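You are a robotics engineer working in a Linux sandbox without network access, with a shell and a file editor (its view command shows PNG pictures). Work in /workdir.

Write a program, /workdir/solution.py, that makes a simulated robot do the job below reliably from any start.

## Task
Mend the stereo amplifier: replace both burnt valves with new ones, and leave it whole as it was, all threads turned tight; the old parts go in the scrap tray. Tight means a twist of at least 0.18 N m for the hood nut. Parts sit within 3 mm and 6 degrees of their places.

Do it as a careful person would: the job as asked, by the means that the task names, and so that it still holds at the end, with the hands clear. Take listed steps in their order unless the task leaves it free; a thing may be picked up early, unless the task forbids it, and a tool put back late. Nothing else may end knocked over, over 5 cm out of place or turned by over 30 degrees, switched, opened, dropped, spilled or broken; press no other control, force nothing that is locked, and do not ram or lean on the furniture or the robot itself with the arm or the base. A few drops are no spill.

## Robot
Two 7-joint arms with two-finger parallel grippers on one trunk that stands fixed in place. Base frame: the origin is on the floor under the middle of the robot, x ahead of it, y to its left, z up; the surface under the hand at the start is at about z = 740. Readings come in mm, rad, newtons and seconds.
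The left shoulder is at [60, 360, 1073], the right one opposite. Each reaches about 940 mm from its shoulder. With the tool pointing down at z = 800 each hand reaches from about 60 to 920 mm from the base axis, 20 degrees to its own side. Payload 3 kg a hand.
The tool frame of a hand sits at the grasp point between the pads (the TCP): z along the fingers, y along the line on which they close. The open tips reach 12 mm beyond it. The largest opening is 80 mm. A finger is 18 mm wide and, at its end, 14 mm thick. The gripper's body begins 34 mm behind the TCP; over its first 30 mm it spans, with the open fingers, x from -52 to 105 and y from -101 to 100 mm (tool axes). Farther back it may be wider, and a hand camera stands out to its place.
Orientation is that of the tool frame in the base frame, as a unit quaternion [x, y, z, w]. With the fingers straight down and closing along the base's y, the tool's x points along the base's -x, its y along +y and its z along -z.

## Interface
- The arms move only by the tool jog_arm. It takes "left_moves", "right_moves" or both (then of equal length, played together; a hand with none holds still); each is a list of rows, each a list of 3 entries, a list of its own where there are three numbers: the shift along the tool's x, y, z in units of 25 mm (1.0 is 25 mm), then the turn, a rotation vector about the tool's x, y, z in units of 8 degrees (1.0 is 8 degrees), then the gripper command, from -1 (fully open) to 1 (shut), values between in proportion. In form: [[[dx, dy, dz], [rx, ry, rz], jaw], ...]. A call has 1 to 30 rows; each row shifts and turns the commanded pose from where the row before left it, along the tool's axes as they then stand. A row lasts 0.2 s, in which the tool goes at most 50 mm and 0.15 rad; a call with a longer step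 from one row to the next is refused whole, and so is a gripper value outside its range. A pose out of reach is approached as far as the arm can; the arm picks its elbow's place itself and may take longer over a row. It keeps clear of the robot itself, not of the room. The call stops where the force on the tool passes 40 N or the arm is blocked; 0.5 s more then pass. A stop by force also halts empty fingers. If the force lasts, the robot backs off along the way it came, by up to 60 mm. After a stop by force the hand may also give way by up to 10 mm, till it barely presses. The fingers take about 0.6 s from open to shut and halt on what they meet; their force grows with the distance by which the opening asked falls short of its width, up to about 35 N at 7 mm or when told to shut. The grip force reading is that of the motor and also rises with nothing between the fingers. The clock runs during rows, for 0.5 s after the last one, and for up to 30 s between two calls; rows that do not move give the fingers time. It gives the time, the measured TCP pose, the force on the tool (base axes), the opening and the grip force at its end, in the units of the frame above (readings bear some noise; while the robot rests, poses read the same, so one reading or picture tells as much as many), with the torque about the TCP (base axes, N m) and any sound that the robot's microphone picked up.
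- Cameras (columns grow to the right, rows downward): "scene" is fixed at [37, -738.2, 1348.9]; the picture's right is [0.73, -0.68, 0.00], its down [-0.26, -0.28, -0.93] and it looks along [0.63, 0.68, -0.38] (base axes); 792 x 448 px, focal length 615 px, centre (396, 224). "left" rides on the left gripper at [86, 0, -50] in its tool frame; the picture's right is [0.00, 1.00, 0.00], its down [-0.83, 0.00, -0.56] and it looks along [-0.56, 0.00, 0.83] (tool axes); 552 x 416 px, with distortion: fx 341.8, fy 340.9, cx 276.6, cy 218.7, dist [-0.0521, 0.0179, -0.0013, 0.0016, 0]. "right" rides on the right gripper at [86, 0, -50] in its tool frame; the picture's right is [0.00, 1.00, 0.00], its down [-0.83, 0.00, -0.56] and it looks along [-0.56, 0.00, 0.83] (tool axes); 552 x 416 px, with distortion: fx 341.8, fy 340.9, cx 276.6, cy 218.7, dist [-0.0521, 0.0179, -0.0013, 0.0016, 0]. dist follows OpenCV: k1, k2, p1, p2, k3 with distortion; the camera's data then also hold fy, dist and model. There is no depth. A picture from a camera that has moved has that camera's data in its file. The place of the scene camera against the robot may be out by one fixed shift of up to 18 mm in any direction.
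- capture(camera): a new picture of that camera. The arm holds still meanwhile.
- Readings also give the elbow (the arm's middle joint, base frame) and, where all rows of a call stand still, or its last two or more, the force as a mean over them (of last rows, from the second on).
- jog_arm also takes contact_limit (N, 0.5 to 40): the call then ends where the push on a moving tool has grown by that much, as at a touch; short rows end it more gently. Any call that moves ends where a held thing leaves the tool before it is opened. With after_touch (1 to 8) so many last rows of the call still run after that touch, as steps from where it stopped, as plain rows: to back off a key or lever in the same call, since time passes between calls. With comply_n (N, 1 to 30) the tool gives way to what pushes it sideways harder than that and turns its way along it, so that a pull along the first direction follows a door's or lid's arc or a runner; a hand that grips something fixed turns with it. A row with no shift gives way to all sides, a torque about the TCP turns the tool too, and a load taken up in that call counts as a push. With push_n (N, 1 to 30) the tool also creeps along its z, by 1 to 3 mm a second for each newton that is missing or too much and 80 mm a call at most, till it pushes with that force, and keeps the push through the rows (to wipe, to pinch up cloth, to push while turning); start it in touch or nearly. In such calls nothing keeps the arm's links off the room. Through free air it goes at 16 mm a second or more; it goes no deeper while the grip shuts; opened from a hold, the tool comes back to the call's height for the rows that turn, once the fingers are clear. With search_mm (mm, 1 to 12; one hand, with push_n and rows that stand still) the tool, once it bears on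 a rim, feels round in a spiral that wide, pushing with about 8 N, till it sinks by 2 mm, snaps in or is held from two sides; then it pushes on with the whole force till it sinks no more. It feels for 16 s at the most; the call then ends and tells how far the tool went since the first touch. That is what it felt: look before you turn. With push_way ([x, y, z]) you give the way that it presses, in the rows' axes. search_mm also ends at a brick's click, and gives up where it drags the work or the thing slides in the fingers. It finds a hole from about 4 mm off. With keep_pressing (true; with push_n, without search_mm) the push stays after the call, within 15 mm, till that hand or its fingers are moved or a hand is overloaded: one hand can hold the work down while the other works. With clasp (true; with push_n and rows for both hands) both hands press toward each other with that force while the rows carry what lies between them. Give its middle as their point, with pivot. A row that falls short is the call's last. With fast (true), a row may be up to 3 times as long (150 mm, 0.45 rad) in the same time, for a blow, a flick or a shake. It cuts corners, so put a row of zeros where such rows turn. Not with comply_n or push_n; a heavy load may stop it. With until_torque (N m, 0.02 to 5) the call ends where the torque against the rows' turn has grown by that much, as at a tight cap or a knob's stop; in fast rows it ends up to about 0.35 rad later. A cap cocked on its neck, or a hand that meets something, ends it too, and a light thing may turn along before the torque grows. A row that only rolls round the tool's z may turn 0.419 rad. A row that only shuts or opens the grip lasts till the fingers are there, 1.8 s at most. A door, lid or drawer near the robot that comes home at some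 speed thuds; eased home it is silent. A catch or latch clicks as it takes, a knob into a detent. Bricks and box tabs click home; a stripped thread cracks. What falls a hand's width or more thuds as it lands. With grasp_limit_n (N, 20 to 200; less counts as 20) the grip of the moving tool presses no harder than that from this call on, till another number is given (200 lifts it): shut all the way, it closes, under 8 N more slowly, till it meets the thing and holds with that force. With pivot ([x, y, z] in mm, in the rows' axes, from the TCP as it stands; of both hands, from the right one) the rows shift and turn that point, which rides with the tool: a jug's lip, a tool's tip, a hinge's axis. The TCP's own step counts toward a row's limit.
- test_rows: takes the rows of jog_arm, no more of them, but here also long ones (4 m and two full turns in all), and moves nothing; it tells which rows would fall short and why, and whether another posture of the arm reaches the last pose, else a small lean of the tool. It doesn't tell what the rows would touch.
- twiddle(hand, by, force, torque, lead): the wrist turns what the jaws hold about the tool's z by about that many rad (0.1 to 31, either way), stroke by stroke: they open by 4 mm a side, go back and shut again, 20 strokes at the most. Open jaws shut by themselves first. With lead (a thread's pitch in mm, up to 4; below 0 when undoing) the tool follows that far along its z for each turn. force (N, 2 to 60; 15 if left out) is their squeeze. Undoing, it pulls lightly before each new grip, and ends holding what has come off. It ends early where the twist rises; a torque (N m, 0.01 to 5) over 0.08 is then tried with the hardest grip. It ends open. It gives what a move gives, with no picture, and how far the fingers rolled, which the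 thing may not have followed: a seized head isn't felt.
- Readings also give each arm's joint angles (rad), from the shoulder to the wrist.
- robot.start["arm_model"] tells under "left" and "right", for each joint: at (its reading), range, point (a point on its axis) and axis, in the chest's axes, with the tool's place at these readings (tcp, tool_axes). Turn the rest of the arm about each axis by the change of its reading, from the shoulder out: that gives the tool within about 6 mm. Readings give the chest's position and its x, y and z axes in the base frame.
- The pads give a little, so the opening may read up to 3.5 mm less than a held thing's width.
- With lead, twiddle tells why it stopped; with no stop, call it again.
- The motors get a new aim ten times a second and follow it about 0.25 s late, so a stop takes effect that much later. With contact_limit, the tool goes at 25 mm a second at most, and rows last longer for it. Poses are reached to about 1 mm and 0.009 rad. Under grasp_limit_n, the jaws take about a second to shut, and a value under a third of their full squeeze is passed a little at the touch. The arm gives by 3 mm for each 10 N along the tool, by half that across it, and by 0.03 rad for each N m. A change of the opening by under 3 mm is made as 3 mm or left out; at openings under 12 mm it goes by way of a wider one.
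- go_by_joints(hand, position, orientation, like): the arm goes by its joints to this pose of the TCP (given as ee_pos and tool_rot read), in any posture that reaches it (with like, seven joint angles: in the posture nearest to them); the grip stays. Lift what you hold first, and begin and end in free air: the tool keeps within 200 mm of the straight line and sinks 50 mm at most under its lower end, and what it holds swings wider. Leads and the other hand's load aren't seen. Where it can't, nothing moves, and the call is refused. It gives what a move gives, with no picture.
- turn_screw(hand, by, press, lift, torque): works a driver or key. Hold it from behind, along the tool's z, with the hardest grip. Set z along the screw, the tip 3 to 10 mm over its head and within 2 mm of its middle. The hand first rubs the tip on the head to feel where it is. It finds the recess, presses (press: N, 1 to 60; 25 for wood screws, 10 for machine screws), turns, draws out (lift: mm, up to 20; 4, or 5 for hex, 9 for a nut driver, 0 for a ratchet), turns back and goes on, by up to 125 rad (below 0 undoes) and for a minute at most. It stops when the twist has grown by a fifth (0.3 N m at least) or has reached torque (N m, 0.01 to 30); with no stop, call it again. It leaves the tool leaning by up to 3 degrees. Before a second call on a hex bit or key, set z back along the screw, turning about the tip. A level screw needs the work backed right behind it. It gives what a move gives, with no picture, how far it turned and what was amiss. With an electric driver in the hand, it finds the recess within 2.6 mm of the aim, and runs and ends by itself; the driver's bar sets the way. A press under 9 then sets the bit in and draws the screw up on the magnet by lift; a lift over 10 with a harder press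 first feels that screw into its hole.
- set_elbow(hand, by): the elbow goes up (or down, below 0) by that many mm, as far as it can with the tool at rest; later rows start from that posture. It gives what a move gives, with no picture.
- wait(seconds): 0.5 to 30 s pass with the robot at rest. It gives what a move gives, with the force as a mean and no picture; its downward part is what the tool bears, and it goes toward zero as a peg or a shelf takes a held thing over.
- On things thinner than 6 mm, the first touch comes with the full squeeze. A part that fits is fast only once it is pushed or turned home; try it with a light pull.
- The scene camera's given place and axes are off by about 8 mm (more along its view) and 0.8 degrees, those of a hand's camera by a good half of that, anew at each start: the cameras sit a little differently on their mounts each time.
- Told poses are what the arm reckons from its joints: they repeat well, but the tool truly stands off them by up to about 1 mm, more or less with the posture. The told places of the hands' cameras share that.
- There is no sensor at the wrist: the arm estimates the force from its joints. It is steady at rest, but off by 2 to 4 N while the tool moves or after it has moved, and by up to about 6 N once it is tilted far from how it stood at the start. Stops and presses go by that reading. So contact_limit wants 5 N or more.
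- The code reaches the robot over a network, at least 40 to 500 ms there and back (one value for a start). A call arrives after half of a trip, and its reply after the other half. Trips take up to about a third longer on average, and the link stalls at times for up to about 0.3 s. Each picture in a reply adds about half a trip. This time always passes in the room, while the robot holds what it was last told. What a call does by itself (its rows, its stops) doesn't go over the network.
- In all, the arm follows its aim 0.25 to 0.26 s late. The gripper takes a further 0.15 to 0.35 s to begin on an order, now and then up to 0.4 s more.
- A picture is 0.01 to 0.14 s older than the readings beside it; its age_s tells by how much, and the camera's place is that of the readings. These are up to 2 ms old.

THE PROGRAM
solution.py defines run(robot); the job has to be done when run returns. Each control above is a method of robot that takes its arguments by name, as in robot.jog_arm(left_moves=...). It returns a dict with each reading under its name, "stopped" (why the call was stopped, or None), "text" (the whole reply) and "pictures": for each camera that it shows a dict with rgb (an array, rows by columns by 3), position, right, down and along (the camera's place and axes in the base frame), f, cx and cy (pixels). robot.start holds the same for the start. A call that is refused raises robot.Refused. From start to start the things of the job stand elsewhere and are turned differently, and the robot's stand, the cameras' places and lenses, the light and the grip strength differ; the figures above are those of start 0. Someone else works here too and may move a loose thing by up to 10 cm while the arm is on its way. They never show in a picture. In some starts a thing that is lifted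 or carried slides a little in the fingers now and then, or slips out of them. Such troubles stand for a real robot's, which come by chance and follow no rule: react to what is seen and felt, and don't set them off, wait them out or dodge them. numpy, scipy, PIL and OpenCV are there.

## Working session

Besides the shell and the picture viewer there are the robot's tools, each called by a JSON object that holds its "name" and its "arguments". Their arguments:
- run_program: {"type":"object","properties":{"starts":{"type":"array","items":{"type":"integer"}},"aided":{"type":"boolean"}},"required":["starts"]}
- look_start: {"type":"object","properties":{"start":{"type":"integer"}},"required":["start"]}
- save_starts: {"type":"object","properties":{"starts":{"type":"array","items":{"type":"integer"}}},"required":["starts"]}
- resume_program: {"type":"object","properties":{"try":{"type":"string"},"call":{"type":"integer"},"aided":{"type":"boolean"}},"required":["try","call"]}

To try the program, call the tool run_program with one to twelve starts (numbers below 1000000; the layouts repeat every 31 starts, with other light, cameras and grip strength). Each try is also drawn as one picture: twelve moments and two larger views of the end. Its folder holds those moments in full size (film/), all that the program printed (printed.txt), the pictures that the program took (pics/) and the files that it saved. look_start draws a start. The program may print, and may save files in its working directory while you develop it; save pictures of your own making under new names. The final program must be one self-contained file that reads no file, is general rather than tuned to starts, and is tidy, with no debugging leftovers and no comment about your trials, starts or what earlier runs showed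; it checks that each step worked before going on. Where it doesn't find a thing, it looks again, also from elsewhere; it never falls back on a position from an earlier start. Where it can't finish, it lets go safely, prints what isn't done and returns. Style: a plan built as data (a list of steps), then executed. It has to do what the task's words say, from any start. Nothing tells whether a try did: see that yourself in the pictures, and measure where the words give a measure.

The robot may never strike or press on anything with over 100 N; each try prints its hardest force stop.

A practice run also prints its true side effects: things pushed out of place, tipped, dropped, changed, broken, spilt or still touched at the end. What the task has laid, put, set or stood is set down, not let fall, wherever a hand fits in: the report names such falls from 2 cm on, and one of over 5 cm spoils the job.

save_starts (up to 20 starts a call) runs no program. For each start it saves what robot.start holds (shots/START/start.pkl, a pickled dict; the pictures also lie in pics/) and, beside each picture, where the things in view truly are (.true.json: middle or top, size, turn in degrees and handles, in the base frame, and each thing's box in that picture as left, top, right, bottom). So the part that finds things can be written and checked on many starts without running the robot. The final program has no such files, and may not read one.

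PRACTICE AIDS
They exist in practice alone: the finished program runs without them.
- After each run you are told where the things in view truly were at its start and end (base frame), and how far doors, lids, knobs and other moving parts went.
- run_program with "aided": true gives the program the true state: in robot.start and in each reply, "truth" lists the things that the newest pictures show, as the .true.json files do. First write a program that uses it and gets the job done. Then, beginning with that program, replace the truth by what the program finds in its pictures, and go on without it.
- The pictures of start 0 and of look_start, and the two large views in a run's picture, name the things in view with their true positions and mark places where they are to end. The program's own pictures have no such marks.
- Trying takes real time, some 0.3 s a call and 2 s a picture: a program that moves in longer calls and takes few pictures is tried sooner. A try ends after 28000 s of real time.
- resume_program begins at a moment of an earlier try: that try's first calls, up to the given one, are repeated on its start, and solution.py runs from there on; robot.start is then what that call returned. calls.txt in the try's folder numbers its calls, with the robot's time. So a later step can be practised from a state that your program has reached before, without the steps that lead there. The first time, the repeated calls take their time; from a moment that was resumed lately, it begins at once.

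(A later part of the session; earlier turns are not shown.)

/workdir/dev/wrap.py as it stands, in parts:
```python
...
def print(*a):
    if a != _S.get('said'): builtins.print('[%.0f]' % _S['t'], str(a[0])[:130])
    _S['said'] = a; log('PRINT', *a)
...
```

```bash
cd /workdir; sed -n 1028,1535p solution.py
```

```text
          HOLDER: Habit(UPRIGHT, 20, vec(4, 4, 0, 0, 0, 3), 0.5, 0.8),
          AMP: Habit(UPRIGHT, 48, vec(8, 8, 0, 0, 0, 3), 0.38, 0.65)}


class Workshop:
    def __init__(self, robot):
        self.robot, self.hands = robot, [Hand(robot, name) for name in ("left", "right")]
        self.amp, self.bench, self.tray, self.holder = (Thing(kind) for kind in (AMP, BENCH, TRAY, HOLDER))
        self.nut, self.hood = Thing(NUT), Thing(HOOD)
        self.burnt = {socket: Thing(BURNT) for socket in ("left socket", "right socket")}
        self.new = [Thing(NEW), Thing(NEW)]
        self.fitted = {"hood nut": self.nut, "hood": self.hood, **self.burnt}       # what sits in which seat
        self.things = [self.amp, self.bench, self.tray, self.holder, *self.fitted.values(), *self.new]

    def seat(self, name):
        return self.amp.pose @ SEATS[name]

    def unseat(self, thing):
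        self.fitted = {name: part for name, part in self.fitted.items() if part is not thing}

    def parts(self, thing):
        return list(self.fitted.values()) if thing is self.amp else []

    def other(self, hand):
        return self.hands[hand is self.hands[0]]

    def around(self, *without):
        """The things whose places are known, but for those in a hand; the large ones count even while in doubt."""
        without += tuple(hand.load for hand in self.hands)
        return [t for t in self.things if t not in without and (t.known or t.pose and t in (self.amp, self.tray))]

    def grounds(self, thing):
        """What the thing might rest on."""
        larger = (self.amp, self.tray, self.holder, self.hood) if thing.kind.turned else ()
        return [self.bench] + [t for t in self.around() if t in larger and t.pose.axis[2] > 0.99]

    def obstacles(self, hand, *without):
        room = [Thing(kind, self.bench.pose) for kind in (SIDE_WALL, BACK) if self.bench.known]
        return self.around(*without) + room + [Thing(IDLE_ARM, self.other(hand).berth)]

    # ------------------------------------------------------------ moving through the free air

    def hazard(self, points):
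        """How bad it would be to lose a load at these points: at the table's edge, or among the transformers."""
        inland = self.bench.pose.inverse()(points)[..., 0] - BENCH.low[0]
        x, y, _ = np.moveaxis(self.amp.pose.inverse()(points), -1, 0)
        return (np.maximum(125 - inland, 0) / 22) ** 2 + (abs(y) < 150) * np.clip(x / 5, 0, 10)

    def way(self, hand, goal, things):
        """A clear way for the hand to the goal; or None."""
        start = hand.aim
        load = hand.load and Thing(hand.load.kind, hand.hold.tool.inverse())
        ends = clearance([start, goal], things, hand.width, load, 20.0)

        def checked(stops, margin):
            poses = hand.route(stops, things)
            if poses:
                from_ends = np.linalg.norm(np.array([a.p for a in poses])[:, None] - [start.p, goal.p], axis=2)
                need = np.minimum((ends + 0.15 * from_ends).min(1) - 2, margin)
                if (clearance(poses, things, hand.width, load, 20.0) > need).all() and hand.reaches(poses):
                    return poses
            return None

        for stops in detours(start, goal, 0.3 * hand.chain.shoulder):
            poses = checked(stops, 18)
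            if poses:
                return load and checked(lowered(hand, [start] + poses, load, things, self.hazard), 7) or poses
        return None

    def travel(self, hand, goal):
        """Takes the hand to the goal, with the other one out of the way."""
        if goal is not hand.berth:
            self.park(self.other(hand))
        things = self.obstacles(hand)
        poses = self.way(hand, goal, things)
        if not poses:
            self.change_posture(hand, goal, things)
            poses = self.way(hand, goal, things)
        if not poses:
            raise Trouble(f"there is no clear way for the {hand.name} hand")
        for n in range(0, len(poses), LEG):
            stopped = hand.follow(poses[n:n + LEG])
            if stopped:
                raise Trouble(f"the {hand.name} hand did not get to its goal: {stopped}")
            hand.lift_elbow()

    def change_posture(self, hand, goal, things):
        """High above the bench, goes by the joints into the posture that suits the goal."""
        def aloft(pose):
            inward = unit((hand.berth.p - pose.p) * (1, 1, 0) + 1e-6)
            return Pose(pose.p + 60 * inward + (MAT_HEIGHT + 300 - pose.p[2]) * Z, pose.R)
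        poses = self.way(hand, aloft(hand.aim), things) or self.way(hand, hand.aim.shifted(80 * Z), things)
        q, reached, _ = hand.chain.solve([aloft(goal)])
        if poses and reached[0] and not hand.follow(poses):
            hand.note(self.robot.go_by_joints(hand=hand.name, position=list(aloft(goal).p), like=list(q[0]),
                                              orientation=list(Rotation.from_matrix(goal.R).as_quat())))
            hand.aim = hand.pose

    def park(self, hand):
        if not hand.parked:
            self.travel(hand, hand.berth)
            hand.parked = True

    def back_off(self, hand, way, by=STAND_OFF):
        stopped = hand.move(hand.aim.shifted(by * way), 10)
        if stopped:
            raise Trouble(f"the {hand.name} hand did not come free: {stopped}")

    # ------------------------------------------------------------ looking

    def views_of(self, hand, point, distance, count):
        """Up to that many pictures of a point, from sides as unlike as the arm allows."""
        pitches, things = (-15, 0, 15, 30), self.obstacles(hand)
        attitudes = [turn(Z, yaw) @ DOWN @ turn(Y, pitch) for pitch in pitches for yaw in range(0, 360, 20)]
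        poses = [Pose(point - R @ CAMERA(distance * unit(vec(0, -0.12, 1))), R) for R in attitudes]
        costs = hand.ease(poses, things) + np.repeat((0.6, 0, 0.4, 1), 18)
        costs += np.where(clearance(poses, things, hand.width, most=25.0) > 22, 0, np.inf)
        views, eyes = [], placed(CAMERA.p[None], poses)[:, 0]
        while len(views) < count and costs.min() < 12:
            best = np.argmin(costs + vec(*(apart(hand.aim, a)[1] for a in poses)) / 150)
            costs[best] = np.inf
            try:
                self.travel(hand, poses[best])
            except Trouble:
                costs += 3
                continue
            views.append(hand.look())
            costs += 4 * np.maximum(1 - np.linalg.norm(eyes - eyes[best], axis=1) / (0.8 * distance), 0)
        return views

    def nearest_hands(self, point):
        """The hands by their fitness to look at a point: the near one, and rather the one that is already out."""
        return sorted(self.hands, key=lambda hand: np.linalg.norm(hand.chain.shoulder - point)
                      + 60 * hand.parked - 1000 * bool(hand.load))

    def views_over(self, point):
        for hand in self.nearest_hands(point):
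            self.calibrate(hand)
            views = self.views_of(hand, point, 320, 2)
            if views:
                return views
        return []

    def settle(self, thing, pose, views, spread, frame=None):
        """Fits the thing to the pictures from that pose on; gives the share of its edges that show, and its pose."""
        parts = self.parts(thing)
        others = [t for t in self.things if t.known and t is not thing and t not in parts]

        def fitted(start, frame, spread, reach):
            group = [Thing(t.kind, start @ thing.pose.inverse() @ t.pose) for t in parts] + [Thing(thing.kind, start)]
            (share, count), = fit(views, [(group, frame or Pose(start.p), spread)], others, reach)
            return share * count / (count + 3), group[-1]

        share, trial = fitted(pose, frame, np.minimum(spread, 3), 5)
        if thing.kind.turned and not frame and thing not in self.fitted.values():
            for rest in at_rest(trial, self.grounds(thing), np.mean([view.camera.p for view in views], 0)):
                resting = fitted(rest, None, vec(2, 2, 0.7, 0, 0, 3), 4)
                if resting[0] > share - 0.12:
                    share, trial = resting
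        return share, swung(pose, trial.pose.p, trial.pose.axis) if thing.kind.turned else trial.pose

    def colouring(self, thing, pose, views):
        return rate(thing.kind, pose.p[None], pose.R[None], views, 1.5)[1][0]

    def track(self, thing, views, spread, frame=None):
        """Follows a thing that should be within about the spread of where it was; tells whether it is."""
        score, pose = self.settle(thing, thing.pose, views, spread * (0.3 if frame else 1), frame)
        best, axes = score + 0.05, frame.R if frame else np.eye(3)
        if spread.max() > 3:
            slides = (0, -12, -22) if frame and thing.kind is BURNT else (0,)      # its socket may have held it back
            guesses = [guess for z in slides
                       for guess in hone(thing.kind, views, thing.pose([z * Z]), thing.pose.R[None], spread, axes, 2)]
            if thing is self.nut and not frame:                # only from close by does it show which side is up
                guesses += [a @ Pose(R=turn(X, 180)) for a in (thing.pose, *guesses)]
            for guess in guesses:
                other = self.settle(thing, guess, views, spread, frame)
                shift, twist = thing.off(other[1])
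                merit = other[0] - (0.008 if frame else 0.012) * shift - 0.003 * min(twist, 180 - twist)
                if merit > best:
                    best, (score, pose) = merit, other
        seen = score > HABITS[thing.kind].edges
        if seen:
            self.shift(thing, pose)
        return seen

    def shift(self, thing, pose):
        """Notes a new pose for a thing; the amplifier takes its parts along."""
        for part in self.parts(thing):
            part.pose = pose @ thing.pose.inverse() @ part.pose
        thing.pose = pose

    def sight(self, thing, views, middle, radius):
        """The likeliest pose of the thing within the radius, after its merit: how well the pictures bear it out."""
        habit, others = HABITS[thing.kind], self.around(thing, *self.parts(thing))
        alike = [t for t in others if {t.kind, thing.kind} <= {NEW, BURNT}]
        spots = tops(area(-radius, radius, -radius, radius, 0, 6) + middle, self.grounds(thing)) + habit.height * Z
        guesses = search(thing.kind, views, spots[gap(spots, alike, 12.0) > 10], habit.attitudes, habit.jitter, 4)
        holes = [self.holder.pose @ hole for hole in HOLES if thing.kind is NEW and self.holder.known]
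        seats = [self.seat("hood")] if thing is self.hood else holes
        best = 0, None
        for guess in guesses + [pose for pose in seats if np.linalg.norm((pose.p - middle)[:2]) < radius]:
            if thing.pose and not thing.kind.turned and apart(guess, thing.pose)[1] > 90:
                guess = guess @ Pose(R=turn(Z, 180))
            merit, pose = self.settle(thing, guess, views, habit.jitter + vec(0, 0, 1, 0, 0, 0))
            trial = Thing(thing.kind, pose)
            if any(max(trial.off(hole)) < 4 for hole in holes):        # there its base takes on the wood's colour
                merit += 0.15
            else:
                merit += 0.25 * self.colouring(thing, pose, views) - 0.2 * (not borne(trial, others))
            if merit > best[0] and all(t.off(pose)[0] > 20 for t in alike):
                best = merit, pose
        return best

    def spot(self, thing, views, middle, radius):
        """Seeks the thing in the pictures, anywhere within the radius; tells whether it plainly shows."""
        merit, pose = self.sight(thing, views, middle, radius)
        thing.known = merit > HABITS[thing.kind].plain
        thing.glimpse = max(thing.glimpse, (merit, pose), key=lambda sight: sight[0])
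        if thing.known:
            self.shift(thing, pose)
        return thing.known

    def find(self, thing):
        """Looks for a thing where it was last seen, then all over the bench; gives the pictures that show it."""
        if thing in self.fitted.values():
            thing.known = True
            views = self.find(self.amp)
            if self.track(thing, views, SEATED):
                return views
            self.unseat(thing)
        habit, last = HABITS[thing.kind], (thing.pose or thing.glimpse[1] or self.bench.pose).p
        points = [self.bench.pose((x, y, 20)) for x in (-70, 140) for y in (-350, -175, 0, 175, 350)]
        best, found, point, checks = habit.plain - 0.15, None, vec(*last[:2], MAT_HEIGHT + 20), 3
        while best < habit.plain and points:
            views = self.views_over(point)
            merit, pose = self.sight(thing, views, point, 170) if views else (0, None)
            if merit > best:
                best, found = merit, (pose, views)
            if merit == best and checks and np.linalg.norm((pose.p - point)[:2]) > 50:
                point, checks = pose.p, checks - 1             # a doubtful sight, off to one side: look straight at it
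            else:
                point = points.pop(np.linalg.norm(points - last, axis=1).argmin())
        if not found:
            raise Trouble(f"the {thing.kind.name} is nowhere to be seen")
        self.shift(thing, found[0])
        thing.known = True
        return found[1]

    def calibrate(self, hand):
        """Learns, from pictures of the amplifier, how the hand's camera sits and how far its arm's readings are out."""
        if hand.calibrated:
            return
        hand.grip(50)
        views, before = self.views_of(hand, self.amp.pose((0, 0, 90)), 240, 3), self.amp.pose
        if not views:
            return
        mount = seat(views)
        for view in views:
            view.mount = view.mount @ mount
        self.shift(self.amp, hone(AMP, views, before.p[None], before.R[None], HABITS[AMP].jitter)[0])
        group = [self.amp, *self.fitted.values()]
        for reach in (8, 4):
            (edges, _), (fingers, _) = fit(views, [(group, self.amp.pose, vec(10, 10, 5, 0, 0, 4))],
                                           self.around(*group), reach, vec(2, 2, 2, 0.6, 0.6, 0.6), 0.5)
        if min(edges, fingers) < 0.65:
            self.shift(self.amp, before)
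            raise Trouble(f"the {hand.name} camera does not show the amplifier where it should be")
        if self.other(hand).calibrated:
            hand.bias = before.p - self.amp.pose.p
            hand.correct(hand.bias)
            self.shift(self.amp, self.amp.pose.shifted(hand.bias))
        hand.mount, hand.calibrated = views[0].mount, True


# ---------------------------------------------------------------- handling things

# Degrees from upright at which a kind may be let go on the mat, the best first; it then settles by itself.
TILTS = {NEW: (92, 70, 50), BURNT: (92, 70, 50), NUT: (0, 15, 30, 90, 105, 180), HOOD: (0,)}


class Job(Workshop):
    first_views = ()                         # the pictures from which the bench is placed

    def plan(self, thing, goals, rank, limit=25, hands=None, without=()):
        """The cheapest way for either hand to bring the thing to a goal; or None."""
        plans = [plan_move(hand, thing, goals, grasps(thing.kind, rank), self.obstacles(hand, thing, *without), limit)
                 for hand in hands or self.hands]
        return min(filter(None, plans), key=lambda plan: plan.cost + 0.7 * plan.hand.parked, default=None)

    def free_places(self, thing, tilt, *without):
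        shoulders = [hand.chain.shoulder for hand in self.hands]
        return free_places(thing, self.bench, self.around(thing, *without), shoulders, tilt)

    def able_hands(self, thing, *without):
        """The hands that could get some grip on the thing, if those others were not there."""
        return [hand for hand in self.hands if self.plan(thing, [(thing.pose, 0)], MAKESHIFT, 25, [hand], without)]

    def plan_relay(self, thing, goals, *without):
        """A move to a place on the mat from which the thing can be taken on to a goal; or None."""
        hands = self.able_hands(thing, *without)
        places = self.free_places(thing, TILTS[thing.kind][0], *without) if hands else []
        for rank in (USUAL, FIRM):
            plans = []
            for hand in hands:
                near = [(a, cost) for a, cost in places if np.linalg.norm((a.p - hand.chain.shoulder)[:2]) < 790]
                halts = [halt for h in self.hands
                         for halt in plan_halts(h, thing.kind, near, goals, rank, self.obstacles(h, thing, *without))]
                plans.append(self.plan(thing, halts, MAKESHIFT, 25, [hand], without))
            if any(plans):
                return min(filter(None, plans), key=lambda plan: plan.cost)
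        return None

    def plan_shift(self, thing):
        """A move to any other place on the mat; or None."""
        hands = self.able_hands(thing)
        for tilt in TILTS[thing.kind] if hands else ():
            elsewhere = [(a, cost) for a, cost in self.free_places(thing, tilt) if thing.off(a)[0] > 100]
            plan = self.plan(thing, elsewhere, MAKESHIFT, 25, hands)
            if plan:
                return plan
        return None

    def approach(self, hand, thing, pick):
        """Looks at the thing from close by and sets the fingers round it; False if it has moved too far for that."""
        self.calibrate(hand)
        grasp, things = pick.goal.inverse() @ pick.tool, self.obstacles(hand, thing)
        width, was = pick.grasp.width, thing.pose
        self.travel(hand, pick.tool @ Pose(-STAND_OFF * Z))
        hand.grip(width + 22)
        view, fitted = hand.look(), thing in self.fitted.values()
        if fitted:
            self.track(self.amp, [view], STEADY)
        if not self.track(thing, [view], SEATED if fitted else RESTING):
            thing.known = False
            return False
        tool = thing.pose @ grasp
        room = {play: clearance([tool, tool @ Pose(-15 * Z)], things, width + play).min() for play in (22, 14, 9, 5)}
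        if thing.off(was)[0] > 8 or thing.off(was)[1] > 8 or room[5] < -0.7:
            return False
        hand.opening = width + next((play for play in room if room[play] > min(3, room[5] - 0.5)), 5)
        hand.follow([tool @ Pose(-STAND_OFF * Z)] * 3)
        hand.move(tool, 6, contact_limit=8)
        if apart(hand.pose, tool)[0] > 4:
            hand.snags.append(tool)
            self.back_off(hand, -hand.aim.axis)
            raise Trouble(f"the hand met something on its way to the {thing.kind.name}")
        return True

    def lift(self, hand, thing, width):
        """Shuts the fingers on the thing and lifts it."""
        hand.grip(0)
        if not width - 4.5 < hand.width < width + 5:
            hand.grip(width + 10)
            self.back_off(hand, -hand.aim.axis)
            raise Trouble(f"the fingers did not close on the {thing.kind.name}")
        held = hand.pose.inverse() @ thing.pose
        held = swung(held, held.p * (1, 0, 1), unit(held.axis * (1, 0, 1)))
        hand.load, hand.hold = thing, Grasp(held.inverse(), hand.width, 0)
        self.unseat(thing)
        self.back_off(hand, Z, LIFT)

    def take(self, thing, plan):
        """Picks the thing up as planned; False if it turns out to lie otherwise."""
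        if self.approach(plan.hand, thing, plan.pick):
            self.lift(plan.hand, thing, plan.pick.grasp.width)
        return plan.hand.load is thing

    def move_over(self, thing, plan):
        """Moves the thing to another place on the mat, if there is a plan for that; tells whether there is."""
        if plan and self.take(thing, plan):
            self.lay_down(plan.hand, plan.place)
        return bool(plan)

    def nudge(self, thing):
        """Pushes a loose thing toward open ground, if there is a way to; tells whether there is."""
        hands = () if thing in self.fitted.values() else self.hands
        strokes = [plan_nudge(hand, thing, self.bench, self.obstacles(hand, thing)) for hand in hands]
        if not any(strokes):
            return False
        _, hand, start, end = min(filter(None, strokes), key=lambda stroke: stroke.cost)
        self.calibrate(hand)
        self.travel(hand, start @ Pose(-STAND_OFF * Z))
        hand.grip(0)
        if hand.move(start, 6, contact_limit=8) or hand.move(end, 5, contact_limit=8):
            hand.snags.append(start)
        thing.known = False
        self.back_off(hand, unit(start.p - end.p), 4)
        self.back_off(hand, -hand.aim.axis)
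        hand.grip(40)
        return True

    def loose_parts(self):
        return [t for t in (self.nut, self.hood, *self.new) if t.known and t not in self.fitted.values()]

    def rearrange(self, thing, goals):
        """Makes one move toward a better grip on the thing: of itself, or of a part that is in the way."""
        others = [t for t in self.loose_parts() if t is not thing]
        return (self.move_over(thing, self.plan_relay(thing, goals))
                or any(self.plan_relay(thing, goals, t) and self.move_over(t, self.plan_shift(t)) for t in others)
                or self.move_over(thing, self.plan_shift(thing))
                or any(self.able_hands(thing, t) and self.move_over(t, self.plan_shift(t)) for t in others)
                or self.nudge(thing))

    def fetch(self, thing, goals, rank=FIRM):
        """Gets the thing into a hand, in a grip that suits one of the goals; gives the hand and that stance."""
        for _ in range(8):
            if not thing.known:
                self.find(thing)
            plan = self.plan(thing, goals(), rank, 6 if thing.kind is NEW else 25)
            if plan and self.take(thing, plan):
                return plan.hand, plan.place
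            if not (plan or self.rearrange(thing, goals())):
                break
        thing.known = thing in self.fitted.values()
        raise Trouble(f"no grip on the {thing.kind.name} was found")

    def hover(self, hand, place, height, base=None):
        """Holds the load over its goal and looks at both; gives the tool's pose that puts it there."""
        thing, goal = hand.load, place.goal
        self.travel(hand, place.tool.shifted(height * Z))
        view = hand.look()
        if self.track(thing, [view], IN_HAND * (0.17 if thing is self.nut else 1, 1, 1, 1, 1, 1), hand.pose):
            hand.hold = hand.hold._replace(tool=thing.pose.inverse() @ hand.pose)
        elif base is self.amp:
            raise Trouble(f"the {thing.kind.name} is not clearly seen in the hand")
        if base:
            was = base.pose
            if not self.track(base, [view], STEADY):
                base.known = False
                raise Trouble(f"the {base.kind.name} is not where it was")
            goal = base.pose @ was.inverse() @ goal
        tool = (swung(thing.pose, goal.p, goal.axis) if thing.kind.turned else goal) @ hand.hold.tool
        if apart(tool, place.tool)[1] > 20 or clearance([tool], self.obstacles(hand), hand.width)[0] < -2:
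            raise Trouble(f"the {thing.kind.name} has slid too far in the fingers")
        hand.move(tool.shifted(height * Z), 10)
        return tool

    def release(self, hand):
        """Opens the fingers as far as there is room, and draws them back."""
        width, things = hand.width, self.obstacles(hand)
        hand.let_go(width + next((play for play in (16, 10) if clearance([hand.aim], things, width + play)[0] > 2), 6))
        self.back_off(hand, -hand.aim.axis)

    def lay_down(self, hand, place, base=None):
        """Lowers the load till it touches, and lets go."""
        thing = hand.load
        tool = self.hover(hand, place, LIFT, base)
        hand.move(tool.shifted(30 * Z), 10)
        for _ in range(2):                     # the force reading is noisy, so an early touch is felt for twice
            hand.move(tool.shifted(-5 * Z), 3, contact_limit=5)
            if apart(hand.pose, tool)[0] < 12:
                break
        else:
            self.back_off(hand, Z)
            self.review(place.goal.p)
            raise Trouble(f"something is in the way of the {thing.kind.name}")
        hand.move(hand.pose.shifted(0.5 * Z), 3)
        self.release(hand)
        thing.known = False
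        if not base:
            view = hand.look()
            thing.known = self.track(thing, [view], RESTING) or self.spot(thing, [view], thing.pose.p, 70)

    def review(self, point):
        """Looks over a part of the mat and notes where the loose things there are now."""
        views = self.views_over(point)
        for thing in (self.tray, self.holder, self.hood, self.nut, *self.new, *self.burnt.values()):
            loose = thing not in self.fitted.values() and all(hand.load is not thing for hand in self.hands)
            if loose and views and (not thing.known or np.linalg.norm(thing.pose.p - point) < 130):
                if not (thing.known and self.track(thing, views, STEADY)):
                    self.spot(thing, views, point, 190)

    def set_aside(self, hand):
        """Puts down what the hand holds: a burnt valve in the tray, anything else on the mat."""
        thing = hand.load
        if thing.kind is BURNT:
            if not self.tray.known:
                self.find(self.tray)
            for place in stances(hand, BURNT, tray_places(self.tray, self.around()), [hand.hold], self.obstacles(hand)):
                return self.lay_down(hand, place, self.tray)
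        for tilt in TILTS[thing.kind]:
            for place in stances(hand, thing.kind, self.free_places(thing, tilt), [hand.hold], self.obstacles(hand)):
                return self.lay_down(hand, place)
        raise Trouble(f"there is no place to put the {thing.kind.name}")

    def free_hands(self):
        for hand in self.hands:
            hand.aim = hand.pose
            if hand.load:
                hand.move(hand.aim.shifted(15 * Z), 8)
                self.set_aside(hand)
            elif hand.width < 20:
                hand.grip(40)

    def over(self, thing, base):
        return gap(vec(*thing.pose.p[:2], base.pose.p[2] + 1)[None], [base])[0] < 0

    def tidy_up(self):
        """Frees the hands, finds what has gone astray, and takes fallen parts off the amplifier and out of the tray."""
        self.free_hands()
        for thing in self.things:
            if thing.pose and not thing.known and thing is not self.holder:
                self.find(thing)
        for thing in self.loose_parts():
            if any(self.over(thing, base) for base in (self.amp, self.tray) if base.known):
                self.move_over(thing, self.plan_shift(thing))

    # ------------------------------------------------------------ the steps of the job
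```

```bash
cd /workdir; sed -n 608,755p solution.py; sed -n 1535,1721p solution.py; ls runs | tail -14
```

```text
class Trouble(Exception):
    """A step went otherwise than meant."""


class Hand:
    def __init__(self, robot, name):
        self.robot, self.name, start = robot, name, robot.start
        self.chain = Chain(start["arm_model"][name], Pose(start["chest position"], np.transpose(start["chest axes"])))
        self.berth = Pose((330, 480 * np.sign(self.chain.shoulder[1]), 1230), DOWN)
        self.mount = Pose()                      # where the camera truly sits, from its usual place on the hand
        self.bias = np.zeros(3)                  # makes the told places of this hand's camera agree with the other's
        self.offset = np.zeros(3)                # makes the tool's readings agree with its camera's places
        self.load = self.hold = None             # the held thing, and the grasp that holds it
        self.snags = []                          # poses that the hand could not get to
        self.note(start)
        self.aim, self.opening, self.parked, self.calibrated = self.pose, WIDEST, False, False
        ahead = (self.pose @ CAMERA).inverse()(start["pictures"][name]["position"])[2]
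        self.ahead = ahead if abs(ahead) > 1.5 else 0.0        # how far the camera's told place lies ahead of CAMERA
        self.mount = seat([self.view(start["pictures"][name])])

    def note(self, reply):
        """Takes in the readings of a reply; gives the reason why its call was stopped."""
        self.reply, stopped = reply, reply.get("stopped") or ""
        self.pose = Pose(self.offset + reply[self.name + "_ee_pos"],
                         Rotation.from_quat(reply[self.name + "_tool_rot"]).as_matrix())
        self.width, self.joints = reply[self.name + "_width"], np.array(reply[self.name + "_joint angles"])
        if self.load:
            self.load.pose = self.pose @ self.hold.tool.inverse()
            if "left the tool" in stopped or self.width < self.hold.width - 8:
                thing, self.load, self.aim = self.load, None, self.pose
                thing.known = False
                raise Trouble(f"the {thing.kind.name} slipped out of the fingers")
        return stopped

    def rows(self, poses):
        steps = [a.inverse() @ b for a, b in zip([self.aim] + poses, poses)]
        return {self.name + "_moves": [[list(s.p / 25), list(np.degrees(Rotation.from_matrix(s.R).as_rotvec()) / 8),
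                                        float(1 - min(self.opening, WIDEST) / 40)] for s in steps]}

    def follow(self, poses, **options):
        """Jogs through the poses; gives the reason if the arm was stopped or fell short."""
        self.parked = False
        for part in (poses[n:n + 30] for n in range(0, len(poses), 30)):
            stopped = self.note(self.robot.jog_arm(**self.rows(part), **options))
            shift, twist = apart(part[-1], self.pose)
            self.aim = self.pose if stopped or shift > 1.5 or twist > 0.8 else part[-1]
            if stopped or "push_n" not in options and (shift > 8 or twist > 4):
                if "blocked" in stopped or not stopped:
                    self.snags.append(poses[-1])
                return stopped or "the arm fell short"
        return ""

    def lift_elbow(self):
        """Brings the elbow back up, where the planning takes it to be, if it has drifted to one side."""
        shoulder, elbow, wrist = self.chain.forward(self.joints[None])[2][0, [0, 3, 5]]
        if abs((elbow - shoulder) @ unit(np.cross(wrist - shoulder, Z))) > 80:
            self.note(self.robot.set_elbow(hand=self.name, by=200))

    def reaches(self, poses):
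        """Asks the robot whether its arm would follow these poses."""
        few = poses[::-1][::len(poses) // 30 + 1][::-1]
        return "every row is in reach" in self.robot.test_rows(**self.rows(few))["text"]

    def move(self, goal, step, **options):
        return self.follow(sweep(self.aim, goal, step), **options)

    def grip(self, opening):
        self.opening = opening
        self.follow([self.aim])

    def let_go(self, opening):
        self.load = None
        self.grip(opening)

    def press(self, force, search):
        """Presses straight down, feeling round for the hole; tells whether a snap was heard."""
        self.follow([self.aim] * 5, push_n=force, search_mm=search, push_way=list(-self.aim.R[2]))
        self.aim = self.pose
        return "snap" in self.reply.get("heard", "")

    def twiddle(self, nut, by, **options):
        """Turns the nut down its thread (up, below 0) and notes how far it went; gives the reason for a stop."""
        self.load = None
        stopped = self.note(self.robot.twiddle(hand=self.name, by=by, force=25, lead=PITCH * np.sign(by), **options))
        self.aim, self.opening = self.pose, 0 if self.width < 30 else self.width
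        nut.pose = nut.pose.shifted(-self.reply.get("fingers rolled", 0) / (2 * np.pi) * PITCH * Z)
        return stopped

    def view(self, picture):
        place = picture["position"] - self.ahead * np.array(picture["along"])
        return View({**picture, "position": place}, self.mount, self.width, self.bias)

    def look(self):
        self.follow([self.aim] * 3)
        view = self.view(self.robot.capture(camera=self.name)["pictures"][self.name])
        self.correct(view.tool.p - self.pose.p)
        return view

    def correct(self, by):
        self.offset, self.aim = self.offset + by, self.aim.shifted(by)
        self.note(self.reply)

    def postures(self, poses, things):
        """For each pose: the joint angles, and how far the middle of the links stays from the things (0: no reach)."""
        q, reached, links = self.chain.solve(poses)
        return q, reached * gap(links, things, 100.0).min(1)

    def ease(self, poses, things):
        """For each pose, the cost of the arm's posture there; infinite if out of reach or too near the things."""
        q, room = self.postures(poses, things)
        wound = abs(q[:, 6] - self.chain.neutral) / self.chain.play
        cost = (4 * np.maximum(0.45 - q[:, 5], 0) * (0.5 + abs(q[:, 4])) + 3 * np.maximum(1.0 - q[:, 3], 0)
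                + 0.3 * q[:, 4] ** 2 + 0.1 * wound ** 2 + 9 * np.maximum(wound - 0.75, 0) + (100 - room) / 15)
        for snag in self.snags:
            cost += [4 * (np.linalg.norm(a(Z * -150) - snag(Z * -150)) < 50) for a in poses]
        return np.where((room > 76) & (wound < 0.9), cost, np.inf)

    def route(self, stops, things):
        """Straight legs through the stops, each rolled the way round that the last joint allows; or None."""
        poses, wound = [], self.joints[6] - self.chain.neutral
        for a, b in (leg for leg in zip(stops, stops[1:]) if max(apart(*leg)) > 0.01 or len(stops) == 2):
            short = roll_between(a, b)
            for roll in (short, short - np.sign(short) * 2 * np.pi):
                leg = sweep(a, b, 30, roll)
                q, room = self.postures([a] + leg, things)
                q[:, 6] = np.unwrap(np.r_[wound, q[:, 6] - self.chain.neutral])[1:]
                if (room[1:].min() > 68 and abs(np.diff(q, axis=0)).max() < 0.6
                        and abs(q[:, 6]).max() < max(0.95 * self.chain.play, abs(q[0, 6]) + 0.1)):
                    break
            else:
                return None
            poses, wound = poses + leg + [b] * int(apart(a, b)[0] > 45), q[-1, 6]
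        return poses


# ---------------------------------------------------------------- planning grips

Grasp = namedtuple("Grasp", "tool width cost")             # tool: its pose in the thing's frame
Stance = namedtuple("Stance", "cost goal grasp tool")      # the thing's pose, and the tool's that holds it there
Plan = namedtuple("Plan", "cost hand pick place")
Stroke = namedtuple("Stroke", "cost hand start end")       # of the shut fingertips, to push a thing along
USUAL, FIRM, MAKESHIFT = range(3)                          # ranks of grasps
MAT_HEIGHT = 748
STAND_OFF = 55                                             # mm from which a hand comes in along its fingers
OUTPOSTS = vec((108, 0, -50), (-52, 0, -47), *product((-21, 21), (-93, 93), [-34]))     # the gripper's corners
LIFT = 44                                                  # mm at which things are carried: just over the tray's rim


    # ------------------------------------------------------------ the steps of the job

    def find_amplifier(self):
        if self.first_views:
            self.withdraw()
            views = [View(self.robot.capture(camera="scene")["pictures"]["scene"])]
            views += self.views_of(self.hands[1], vec(620, -50, MAT_HEIGHT + 48), 420, 1)
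        else:
            pictures = self.robot.start["pictures"]
            views = [View(pictures["scene"])] + [hand.view(pictures[hand.name]) for hand in self.hands]
        self.first_views = views
        poses = search(AMP, views, area(200, 1000, -800, 800, MAT_HEIGHT + 48, 12), UPRIGHT, HABITS[AMP].jitter)
        if not poses:
            raise Trouble("the amplifier is nowhere to be seen")
        self.amp.pose, self.amp.known = poses[0], True
        for name, part in self.fitted.items():
            part.pose, part.known = self.seat(name), True
        self.find_bench(views)
        self.calibrate(self.nearest_hands(self.amp.pose((0, 100, 0)))[0])

    def find_bench(self, views):
        middles = self.amp.pose(area(-100, 130, -260, 260, 0, 10))
        self.bench.pose = hone(BENCH, views, middles, np.tile(self.amp.pose.R, (len(middles), 1, 1)),
                               vec(6, 6, 0, 0, 0, 0.5))[0]
        self.bench.known = True

    def survey(self, side):
        """Looks over one end of the mat for the loose things."""
        point = self.bench.pose((0, 260 * side, 10))
        views = self.views_over(point)
        self.find_bench(self.first_views + views)
        self.first_views += views
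        for thing in (self.tray, self.holder, *self.new):
            if not thing.known:
                self.spot(thing, views, point, 190)

    def check_loose_things(self):
        self.first_views = ()
        for thing in (self.tray, *self.new):
            if not thing.known:
                self.find(thing)

    def at_nut(self, low):
        """Sets the fingers round the nut on its post; gives the hand, or None if the nut was not there.

        While the nut is low, they hold it higher up, so as to pass over the valves' tops."""
        plan = self.plan(self.nut, [(self.nut.pose, 0)], USUAL)
        if not plan:
            raise Trouble("the nut is out of reach")
        if self.approach(plan.hand, self.nut, plan.pick._replace(tool=plan.pick.tool.shifted(2.5 * low * Z))):
            return plan.hand
        self.find(self.nut)
        return None

    def unscrew_nut(self):
        for _ in range(8):
            if self.nut not in self.fitted.values():
                return
            hand = self.at_nut(low=self.nut.off(self.seat("hood nut"))[0] < 2)
            if hand and "come off" in hand.twiddle(self.nut, -31):
                self.nut.pose = Pose(hand.pose((0, 0, 7.5)))
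                self.lift(hand, self.nut, 26)
                self.set_aside(hand)
            elif hand:
                self.back_off(hand, Z)
        raise Trouble("the nut does not come off")

    def take_off_hood(self):
        if self.hood in self.fitted.values():
            self.lay_down(*self.fetch(self.hood, lambda: self.free_places(self.hood, 0)))

    def scrap(self, socket):
        valve = self.burnt[socket]
        for _ in range(3):
            if valve not in self.fitted.values():
                self.review(self.tray.pose((0, 0, 20)))
            for thing in (self.tray, valve):
                if not thing.known:
                    self.find(thing)
            if self.over(valve, self.tray) and valve.pose.p[2] < self.tray.pose.p[2] + 45:
                return
            self.lay_down(*self.fetch(valve, lambda: tray_places(self.tray, self.around(valve))), self.tray)
        raise Trouble("the burnt valve is not in the tray")

    def check_seat(self, hand, thing, name):
        """Looks whether the thing that was just let go sits in its seat."""
        seat_, self.fitted[name] = self.seat(name), thing
        thing.known = self.track(thing, [hand.look()], np.full(6, 2.0))
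        if not thing.known or abs(thing.pose.p[2] - seat_.p[2]) > 3 or max(thing.off(seat_) / vec(5, 6)) > 1:
            self.unseat(thing)
            raise Trouble(f"the {thing.kind.name} does not sit in its place")
        thing.pose = seat_

    def plug_in(self, socket):
        spare = [valve for valve in self.new if valve not in self.fitted.values()]
        def goals():
            return [(self.seat(socket), 0)]
        def effort(valve):
            plan = valve.known and (self.plan(valve, goals(), FIRM, 6) or self.plan_relay(valve, goals()))
            return plan.cost if plan else np.inf
        valve = min(spare, key=effort) if len(spare) > 1 else spare[0]
        hand, place = self.fetch(valve, goals)
        for _ in range(3):
            tool = self.hover(hand, place, 28, self.amp)
            hand.move(tool.shifted(15 * Z), 4, contact_limit=6)
            if hand.press(28, 4):              # the valve is fast only once it has snapped in
                self.release(hand)
                return self.check_seat(hand, valve, socket)
            hand.move(tool.shifted(28 * Z), 6)
            place = place._replace(goal=self.seat(socket), tool=tool)
        hand.snags.append(place.tool)
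        raise Trouble("the valve does not go into its socket")

    def lower_on_post(self, thing, name, rest):
        """Brings the thing down over the post till it stands that far above its seat; gives the hand, still shut."""
        hand, place = self.fetch(thing, lambda: [(self.seat(name).shifted(rest * Z), 0)], USUAL)
        for _ in range(3):
            tool = self.hover(hand, place, 24, self.amp)
            hand.move(tool.shifted(-3 * Z), 3, contact_limit=5)
            if hand.pose.p[2] > tool.p[2] + 3:
                hand.press(8, 3)
            if hand.pose.p[2] < tool.p[2] + 3:
                return hand
            hand.move(tool.shifted(24 * Z), 6)
            place = place._replace(goal=self.seat(name).shifted(rest * Z), tool=tool)
        raise Trouble(f"the {thing.kind.name} does not go over the post")

    def put_on_hood(self):
        hand = self.lower_on_post(self.hood, "hood", 0)
        self.release(hand)
        self.check_seat(hand, self.hood, "hood")

    def screw_on_nut(self):
        for _ in range(6):
            if self.nut in self.fitted.values():
                hand, by = self.at_nut(low=True), 31
            else:
                hand, by = self.lower_on_post(self.nut, "hood nut", 6), 12
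                self.fitted["hood nut"] = self.nut
            if hand:
                stopped = hand.twiddle(self.nut, by, torque=0.3)
                self.back_off(hand, Z)
                if "torque asked" in stopped:
                    return self.check_seat(hand, self.nut, "hood nut")
        raise Trouble("the nut does not get tight")

    def withdraw(self):
        for hand in sorted(self.hands, key=lambda hand: hand.parked):
            self.park(hand)


PLAN = [("find the amplifier", Job.find_amplifier),
        ("look over the left end of the mat", Job.survey, 1),
        ("look over the right end of the mat", Job.survey, -1),
        ("find the scrap tray and the new valves", Job.check_loose_things),
        ("unscrew the hood nut and set it aside", Job.unscrew_nut),
        ("take off the hood and set it aside", Job.take_off_hood),
        ("put the right burnt valve in the scrap tray", Job.scrap, "right socket"),
        ("put the left burnt valve in the scrap tray", Job.scrap, "left socket"),
        ("plug a new valve into the right socket", Job.plug_in, "right socket"),
        ("plug a new valve into the left socket", Job.plug_in, "left socket"),
        ("put the hood back on", Job.put_on_hood),
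        ("screw the hood nut on tight", Job.screw_on_nut),
        ("take the hands clear", Job.withdraw)]
ATTEMPTS = 5


def attempt(job, what, *actions):
    """Does the actions, and all of them anew after each mishap; tells whether they got done."""
    for _ in range(ATTEMPTS):
        try:
            for action, *args in actions:
                action(job, *args)
            return True
        except (Trouble, job.robot.Refused) as trouble:
            print(f"While trying to {what}: {trouble}.")
    return False


def run(robot):
    job = Job(robot)
    for n, (what, *action) in enumerate(PLAN):
        if not attempt(job, what, [Job.tidy_up], action):
            attempt(job, "let go and take the hands clear", [Job.free_hands], [Job.withdraw])
            print("Not done: " + "; ".join(what for what, *_ in PLAN[n:]) + ".")
            return
    print("The amplifier is mended.")
045_start987654
046_start987654
047_start155027
047_start15503
047_start310030
047_start3101
047_start31015
047_start620018
047_start62019
047_start6211
047_start9
047_start930008
047_start93024
047_start987654
```

```bash
cd /workdir; ls runs/047_start930008; sed -n 158,182p runs/047_start930008/calls.txt | cut -c1-420; cat runs/047_start930008/printed.txt | head -20; sed -n 290,378p solution.py; sed -n 826,850p solution.py
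```

```text
calls.txt
film
film.png
pics
printed.txt
solution.py
158 420.4 s jog_arm
159 420.5 s capture
160 420.7 s test_rows
161 423.1 s jog_arm
162 425.1 s jog_arm
163 426.4 s jog_arm
164 426.5 s capture
165 429.4 s test_rows
166 431.5 s jog_arm
167 432.7 s jog_arm
168 432.8 s capture
169 433.1 s test_rows
170 435.5 s jog_arm
171 437.5 s jog_arm
172 438.7 s jog_arm
173 438.8 s capture
174 442.3 s test_rows
175 444.7 s jog_arm
176 445.5 s jog_arm
177 446.7 s jog_arm
178 446.8 s capture
179 447.1 s test_rows
180 449.7 s jog_arm
181 450.9 s jog_arm
182 451.0 s capture
While trying to put the right burnt valve in the scrap tray: the hood is nowhere to be seen.
While trying to put the right burnt valve in the scrap tray: the hood is nowhere to be seen.
While trying to put the right burnt valve in the scrap tray: the hood is nowhere to be seen.
While trying to put the right burnt valve in the scrap tray: the hood is nowhere to be seen.
While trying to put the right burnt valve in the scrap tray: the hood is nowhere to be seen.
Not done: put the right burnt valve in the scrap tray; put the left burnt valve in the scrap tray; plug a new valve into the right socket; plug a new valve into the left socket; put the hood back on; screw the hood nut on tight; take the hands clear.

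@cache
def gripper(opening):
    half = opening / 2
    fingers = [block(-x, x, s * (half + y0), s * (half + y1), z0, z1) for s in (1, -1)
               for x, y0, y1, z0, z1 in ((6.5, 0, 14, 9, 12), (9, 0, 14, -8, 9),
                                         (9, 5, 20, -15, -8), (9, 9, 26, -34, -15))]
    body = [block(-21, 21, -101, 101, -48, -34, 8), block(-30, 30, -101, 101, -108, -48, 20),
            block(-52, -28, -16, 16, -80, -47), block(73, 108, -14, 14, -86, -50), block(30, 73, -6, 6, -99, -72),
            rod(46, -165, -108), block(-30, 30, 0, 88, -145, -108, 25)]
    edges = [ridge((xa, s * (half + ya), za), (xb, s * (half + yb), zb), X, spacing=1.2) for s in (1, -1)
             for (xa, ya, za), (xb, yb, zb) in (((9, 9.3, -5), (9, 9.3, 8)), ((9, 14.2, -4), (9, 14.2, 8)),
                                                ((6.1, 3, 11.8), (6.1, 12, 11.8)), ((7, 7.9, -6.1), (-6, 7.9, -6.1)),
                                                ((-9, 1, -5.4), (-9, 7, -5.4)))]
    return Kind("gripper", fingers + body, edges)


def valve(name, *patches):
    out = circle(1, 0, 3, arc=100) @ turn(Y, 90).T
    tip = marks(3.7 * out - 40.3 * Z, np.cross(X, out), X, X)
    edges = (flanks(16, -29, -11) + flanks(3.85, -40, -31) + flanks(14.3, -7, 29, 6)
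             + [ring(15.9, -30, -Z), ring(15.6, -10, Z), tip])
    return Kind(name, [rod(4, -44, -30), rod(16, -30, -10), rod(14, -10, 38), rod(9, 38, 44)], edges,
                [*patches, ("dark", 0.25, line((2, 0, -43), (2, 0, -35), 3), None)], turned=True)


def front(r, *heights):
    """Points on the side of a turned thing that faces the camera."""
    return np.vstack([circle(r, z, 4, arc=130) for z in heights])


def beside(r, z0, z1):
    return np.vstack([line((0, s * r, z0), (0, s * r, z1), 6) for s in (1, -1)])


NEW = valve("new valve", ("cream", 1, front(16, -26, -20, -14), X),
            ("cream", -0.6, np.vstack([beside(21, -28, -12), front(14, 0)]), None))
BURNT = valve("burnt valve", ("soot", 1, front(14, -4, 6, 16, 26), X), ("soot", -0.6, beside(20, -6, 30), None),
              ("brown", 0.6, front(16, -25, -15), X), ("pale", 0.4, circle(6, 41, 5), None))
NUT = Kind("nut", [rod(13.3, -3, 8), rod(9, -8, -3)],
           flanks(13, -2, 7) + flanks(9, -7.5, -3.5, 2)
           + [ring(13.1, 8), ring(13.1, -3, -Z), ring(9, -8, -Z), ring(3, 8, hole=True), ring(2.9, -8, -Z, hole=True)],
           [("brass", 1, np.vstack([circle(8, 8, 8), circle(6, -8, 8), circle(13, 2, 4, arc=120)]), None),
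            ("brass", -0.7, circle(21, 0, 2), None)], turned=True)
HOOD = Kind("hood", [block(-22, 22, -66, 66, -3, 0), block(-22, -19, -66, 66, -21, 0), block(19, 22, -66, 66, -21, 0)],
            frame(-22, 22, -66, 66, 0, 4)
            + [ring(r, 0, y=y, hole=True) for r, y in ((14.15, -42), (3.5, 0), (14.15, 42))]
            + [ridge((s * 22, -64, -21), (s * 22, 64, -21), s * X, -Z, 6) for s in (1, -1)],
            [("steel", 1, np.vstack([area(-20, 20, y, y + 8, 0, 8) for y in (-65, -25, 17, 57)]), None)])
AMP = Kind("amplifier",
           [block(-50, 120, -130, 130, 0, 48), block(-64, -50, -90, 2, 12, 36), rod(5.5, 48, 122), rod(3, 122, 138),
            rod(18, 48, 56, y=-42), rod(18, 48, 56, y=42), rod(15, 48, 101, 87, -4),
            block(57, 113, 38, 112, 48, 111), block(59, 111, -105, -46, 48, 99)],
           frame(-50.2, 119.5, -129.3, 129.3, 47.7, 8, 8) + frame(72, 98, 38.5, 112, 111.3, 8)
           + frame(72, 98, -104.7, -46, 98.7, 8)
           + [ring(r, 56, y=y, hole=r < 5) for r in (18, 4.35) for y in (-42, 42)]
           + [ring(13, 100.3, x=87, y=-4), ring(5.5, 122, count=10)],
           [("green", 1, np.vstack([area(-48, -25, -125, 125, 48, 22), area(-25, 55, 75, 125, 48, 22),
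                                    area(-25, 55, -75, -125, 48, 22), area(25, 55, -75, 75, 48, 22)]), Z),
            ("green", -1, border(-70, 140, -150, 150, 35, 30), None),
            ("green", -0.5, np.vstack([area(66, 104, 45, 105, 100, 15), area(66, 104, -100, -50, 90, 15)]), None),
            ("green", -0.3, area(-20, 20, -64, 64, 125, 15), None)])
TRAY = Kind("tray", [block(-60, 60, -75, 75, 0, 4)] + [block(s * 57, s * 60, -75, 75, 0, 35) for s in (1, -1)]
            + [block(-60, 60, s * 72, s * 75, 0, 35) for s in (1, -1)], frame(-57, 57, -72, 72, 35.2, 6, 10),
            [("red", 1, area(-60, 60, -75, 75, 25, 20), Z), ("red", -1, border(-72, 72, -87, 87, 20, 20), None)])
HOLDER = Kind("holder", [block(-24, 24, -50, 50, 0, 20)],
              frame(-24, 24, -50, 50, 20, 5) + [ring(4.3, 20, y=y, hole=True, count=10) for y in (-28, 28)],
              [("wood", 1, area(-24, 24, -50, 50, 20, 14), Z), ("wood", -1, border(-34, 34, -60, 60, 12, 15), None)])
BENCH = Kind("bench", [block(-150, 150, -400, 400, -8, 0), block(-207, 595, -480, 530, -60, -8)],
             frame(-150, 150, -400, 400, 0, 15),
             [("grey", 1, border(-135, 135, -385, 385, 0, 40), Z),
              ("wood", 1, border(-168, 168, -418, 418, -8, 40), Z)])
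SIDE_WALL = Kind("wall", [block(-65, 650, 526, 600, -8, 1200)])             # these two in the bench's frame
BACK = Kind("back of the bench", [block(370, 650, -480, 530, -8, 330)])
IDLE_ARM = Kind("idle arm", [block(-120, 120, -120, 120, -420, 20, 60)])


# ---------------------------------------------------------------- seeing

CAMERA = Pose((86.3, 0, -50.45), turn(Y, -34.25) @ turn(Z, 90))     # a hand's camera in the tool's frame

GREY = vec(0.09, -0.05, 4.82)                 # the mat's usual colour: log red/green, log blue/green, log green
COLOURS = {"grey": ((-0.04, -0.05, -0.7), (0.05, 0.04, 0.4)), "green": ((-0.5, -0.22, -1.5), (-0.08, -0.03, 0.5)),
           "red": ((0.45, -0.25, -2.0), (2.0, 0.05, 0.5)), "wood": ((0.1, -0.5, -0.6), (0.33, -0.27, 0.8)),
           "brass": ((-0.15, -1.3, -1.5), (0.55, -0.53, 1.0)), "cream": ((-0.06, -0.26, -0.3), (0.11, -0.12, 1.0)),
           "brown": ((0.27, -0.27, -2.0), (0.62, -0.07, -0.3)), "dark": ((-0.06, -0.25, -3.0), (0.15, 0.08, -0.3)),
           "soot": ((0.05, -0.23, -3.0), (0.4, -0.04, -0.7)), "pale": ((-0.08, -0.1, -0.4), (0.2, 0.04, 1.0)),
           "steel": ((-0.1, -0.14, -1.2), (0.12, 0.05, 1.0))}



@cache
def grasps(kind, worst):
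    """The ways to hold a kind of thing. A lean above zero puts the camera on the side of its foot."""
    if kind is HOOD:
        ways = [(side, lean, (0, y, -7), 0, 44, abs(y) / 15 + abs(lean) / 20, y == lean == 0, abs(y) < 30)
                for side in (90, -90) for lean in (-40, -20, 0, 20, 40) for y in (-48, -24, 0, 24, 48)]
    elif kind is NUT:
        ways = [(0, lean, (0, 0, 0), back, 26, (lean != 0) + abs(back - 7.5) / 3, lean == 0 and back == 7.5, False)
                for lean in (-160, -135, -90, -45, -20, 0, 20, 45, 90, 135, 160, 180) for back in (4, 7.5, 11)]
    else:
        ways = [(0, lean, (0, 0, z), back, width, cost + back ** 2 / 45 + 4 * (back > 13) + 1.5 * (abs(lean) < 20),
                 (lean, z, back) == (45, 14, 7), -20 < lean < 70 and z > 0 and back < 8)
                for lean in (-120, -105, -90, -75, -60, -15, 0, 15, 30, 45, 55, 65, 75, 90, 105, 120, 135)
                for z, width, cost in ((-20, 32, 0.3), (6, 28, 0), (14, 28, 0.15), (22, 28, 0.5), (30, 28, 1.2))
                for back in (0, 4, 7, 10, 13, 16, 18)]
    found = [Grasp(Pose(p, turn(Z, side) @ turn(Y, -lean) @ DOWN) @ Pose((0, 0, -back)), width, cost)
             for side, lean, p, back, width, cost, usual, firm in ways if (usual, usual or firm, True)[worst]]
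    found = [g for g in found if clearance([g.tool], [Thing(kind, Pose())], g.width + 3)[0] > 0.8]
    if kind is HOOD and worst == MAKESHIFT:                # with a finger in each of its holes
        found += [Grasp(Pose(z * Z, turn(Z, side) @ DOWN), 56, 3 + z / 5) for side in (0, 180) for z in (-6, 0, 4)]
    return found
```

```bash
cd /workdir; ls runs/047_start930008/pics | sed -n 1,200p | grep -E "^1[4-8]" ; python3 - <<'E'
import glob
from PIL import Image
fs=[f for f in sorted(glob.glob('runs/047_start930008/pics/*.png')) if 150<=int(f.split('/')[-1].split('_')[0])<=182]
print(fs)
ims=[Image.open(f).convert('RGB') for f in fs][:6]
W=552;H=416
s=Image.new('RGB',(W*3,H*2))
for i,im in enumerate(ims): s.paste(im.resize((W,H)),((i%3)*W,(i//3)*H))
s.save('v/hoodstick.png')
E
```

```text
146_left.json
146_left.png
152_left.json
152_left.png
164_left.json
164_left.png
173_left.json
173_left.png
177_left.json
177_left.png
182_left.json
182_left.png
186_left.json
186_left.png
['runs/047_start930008/pics/152_left.png', 'runs/047_start930008/pics/164_left.png', 'runs/047_start930008/pics/173_left.png', 'runs/047_start930008/pics/177_left.png', 'runs/047_start930008/pics/182_left.png']
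```

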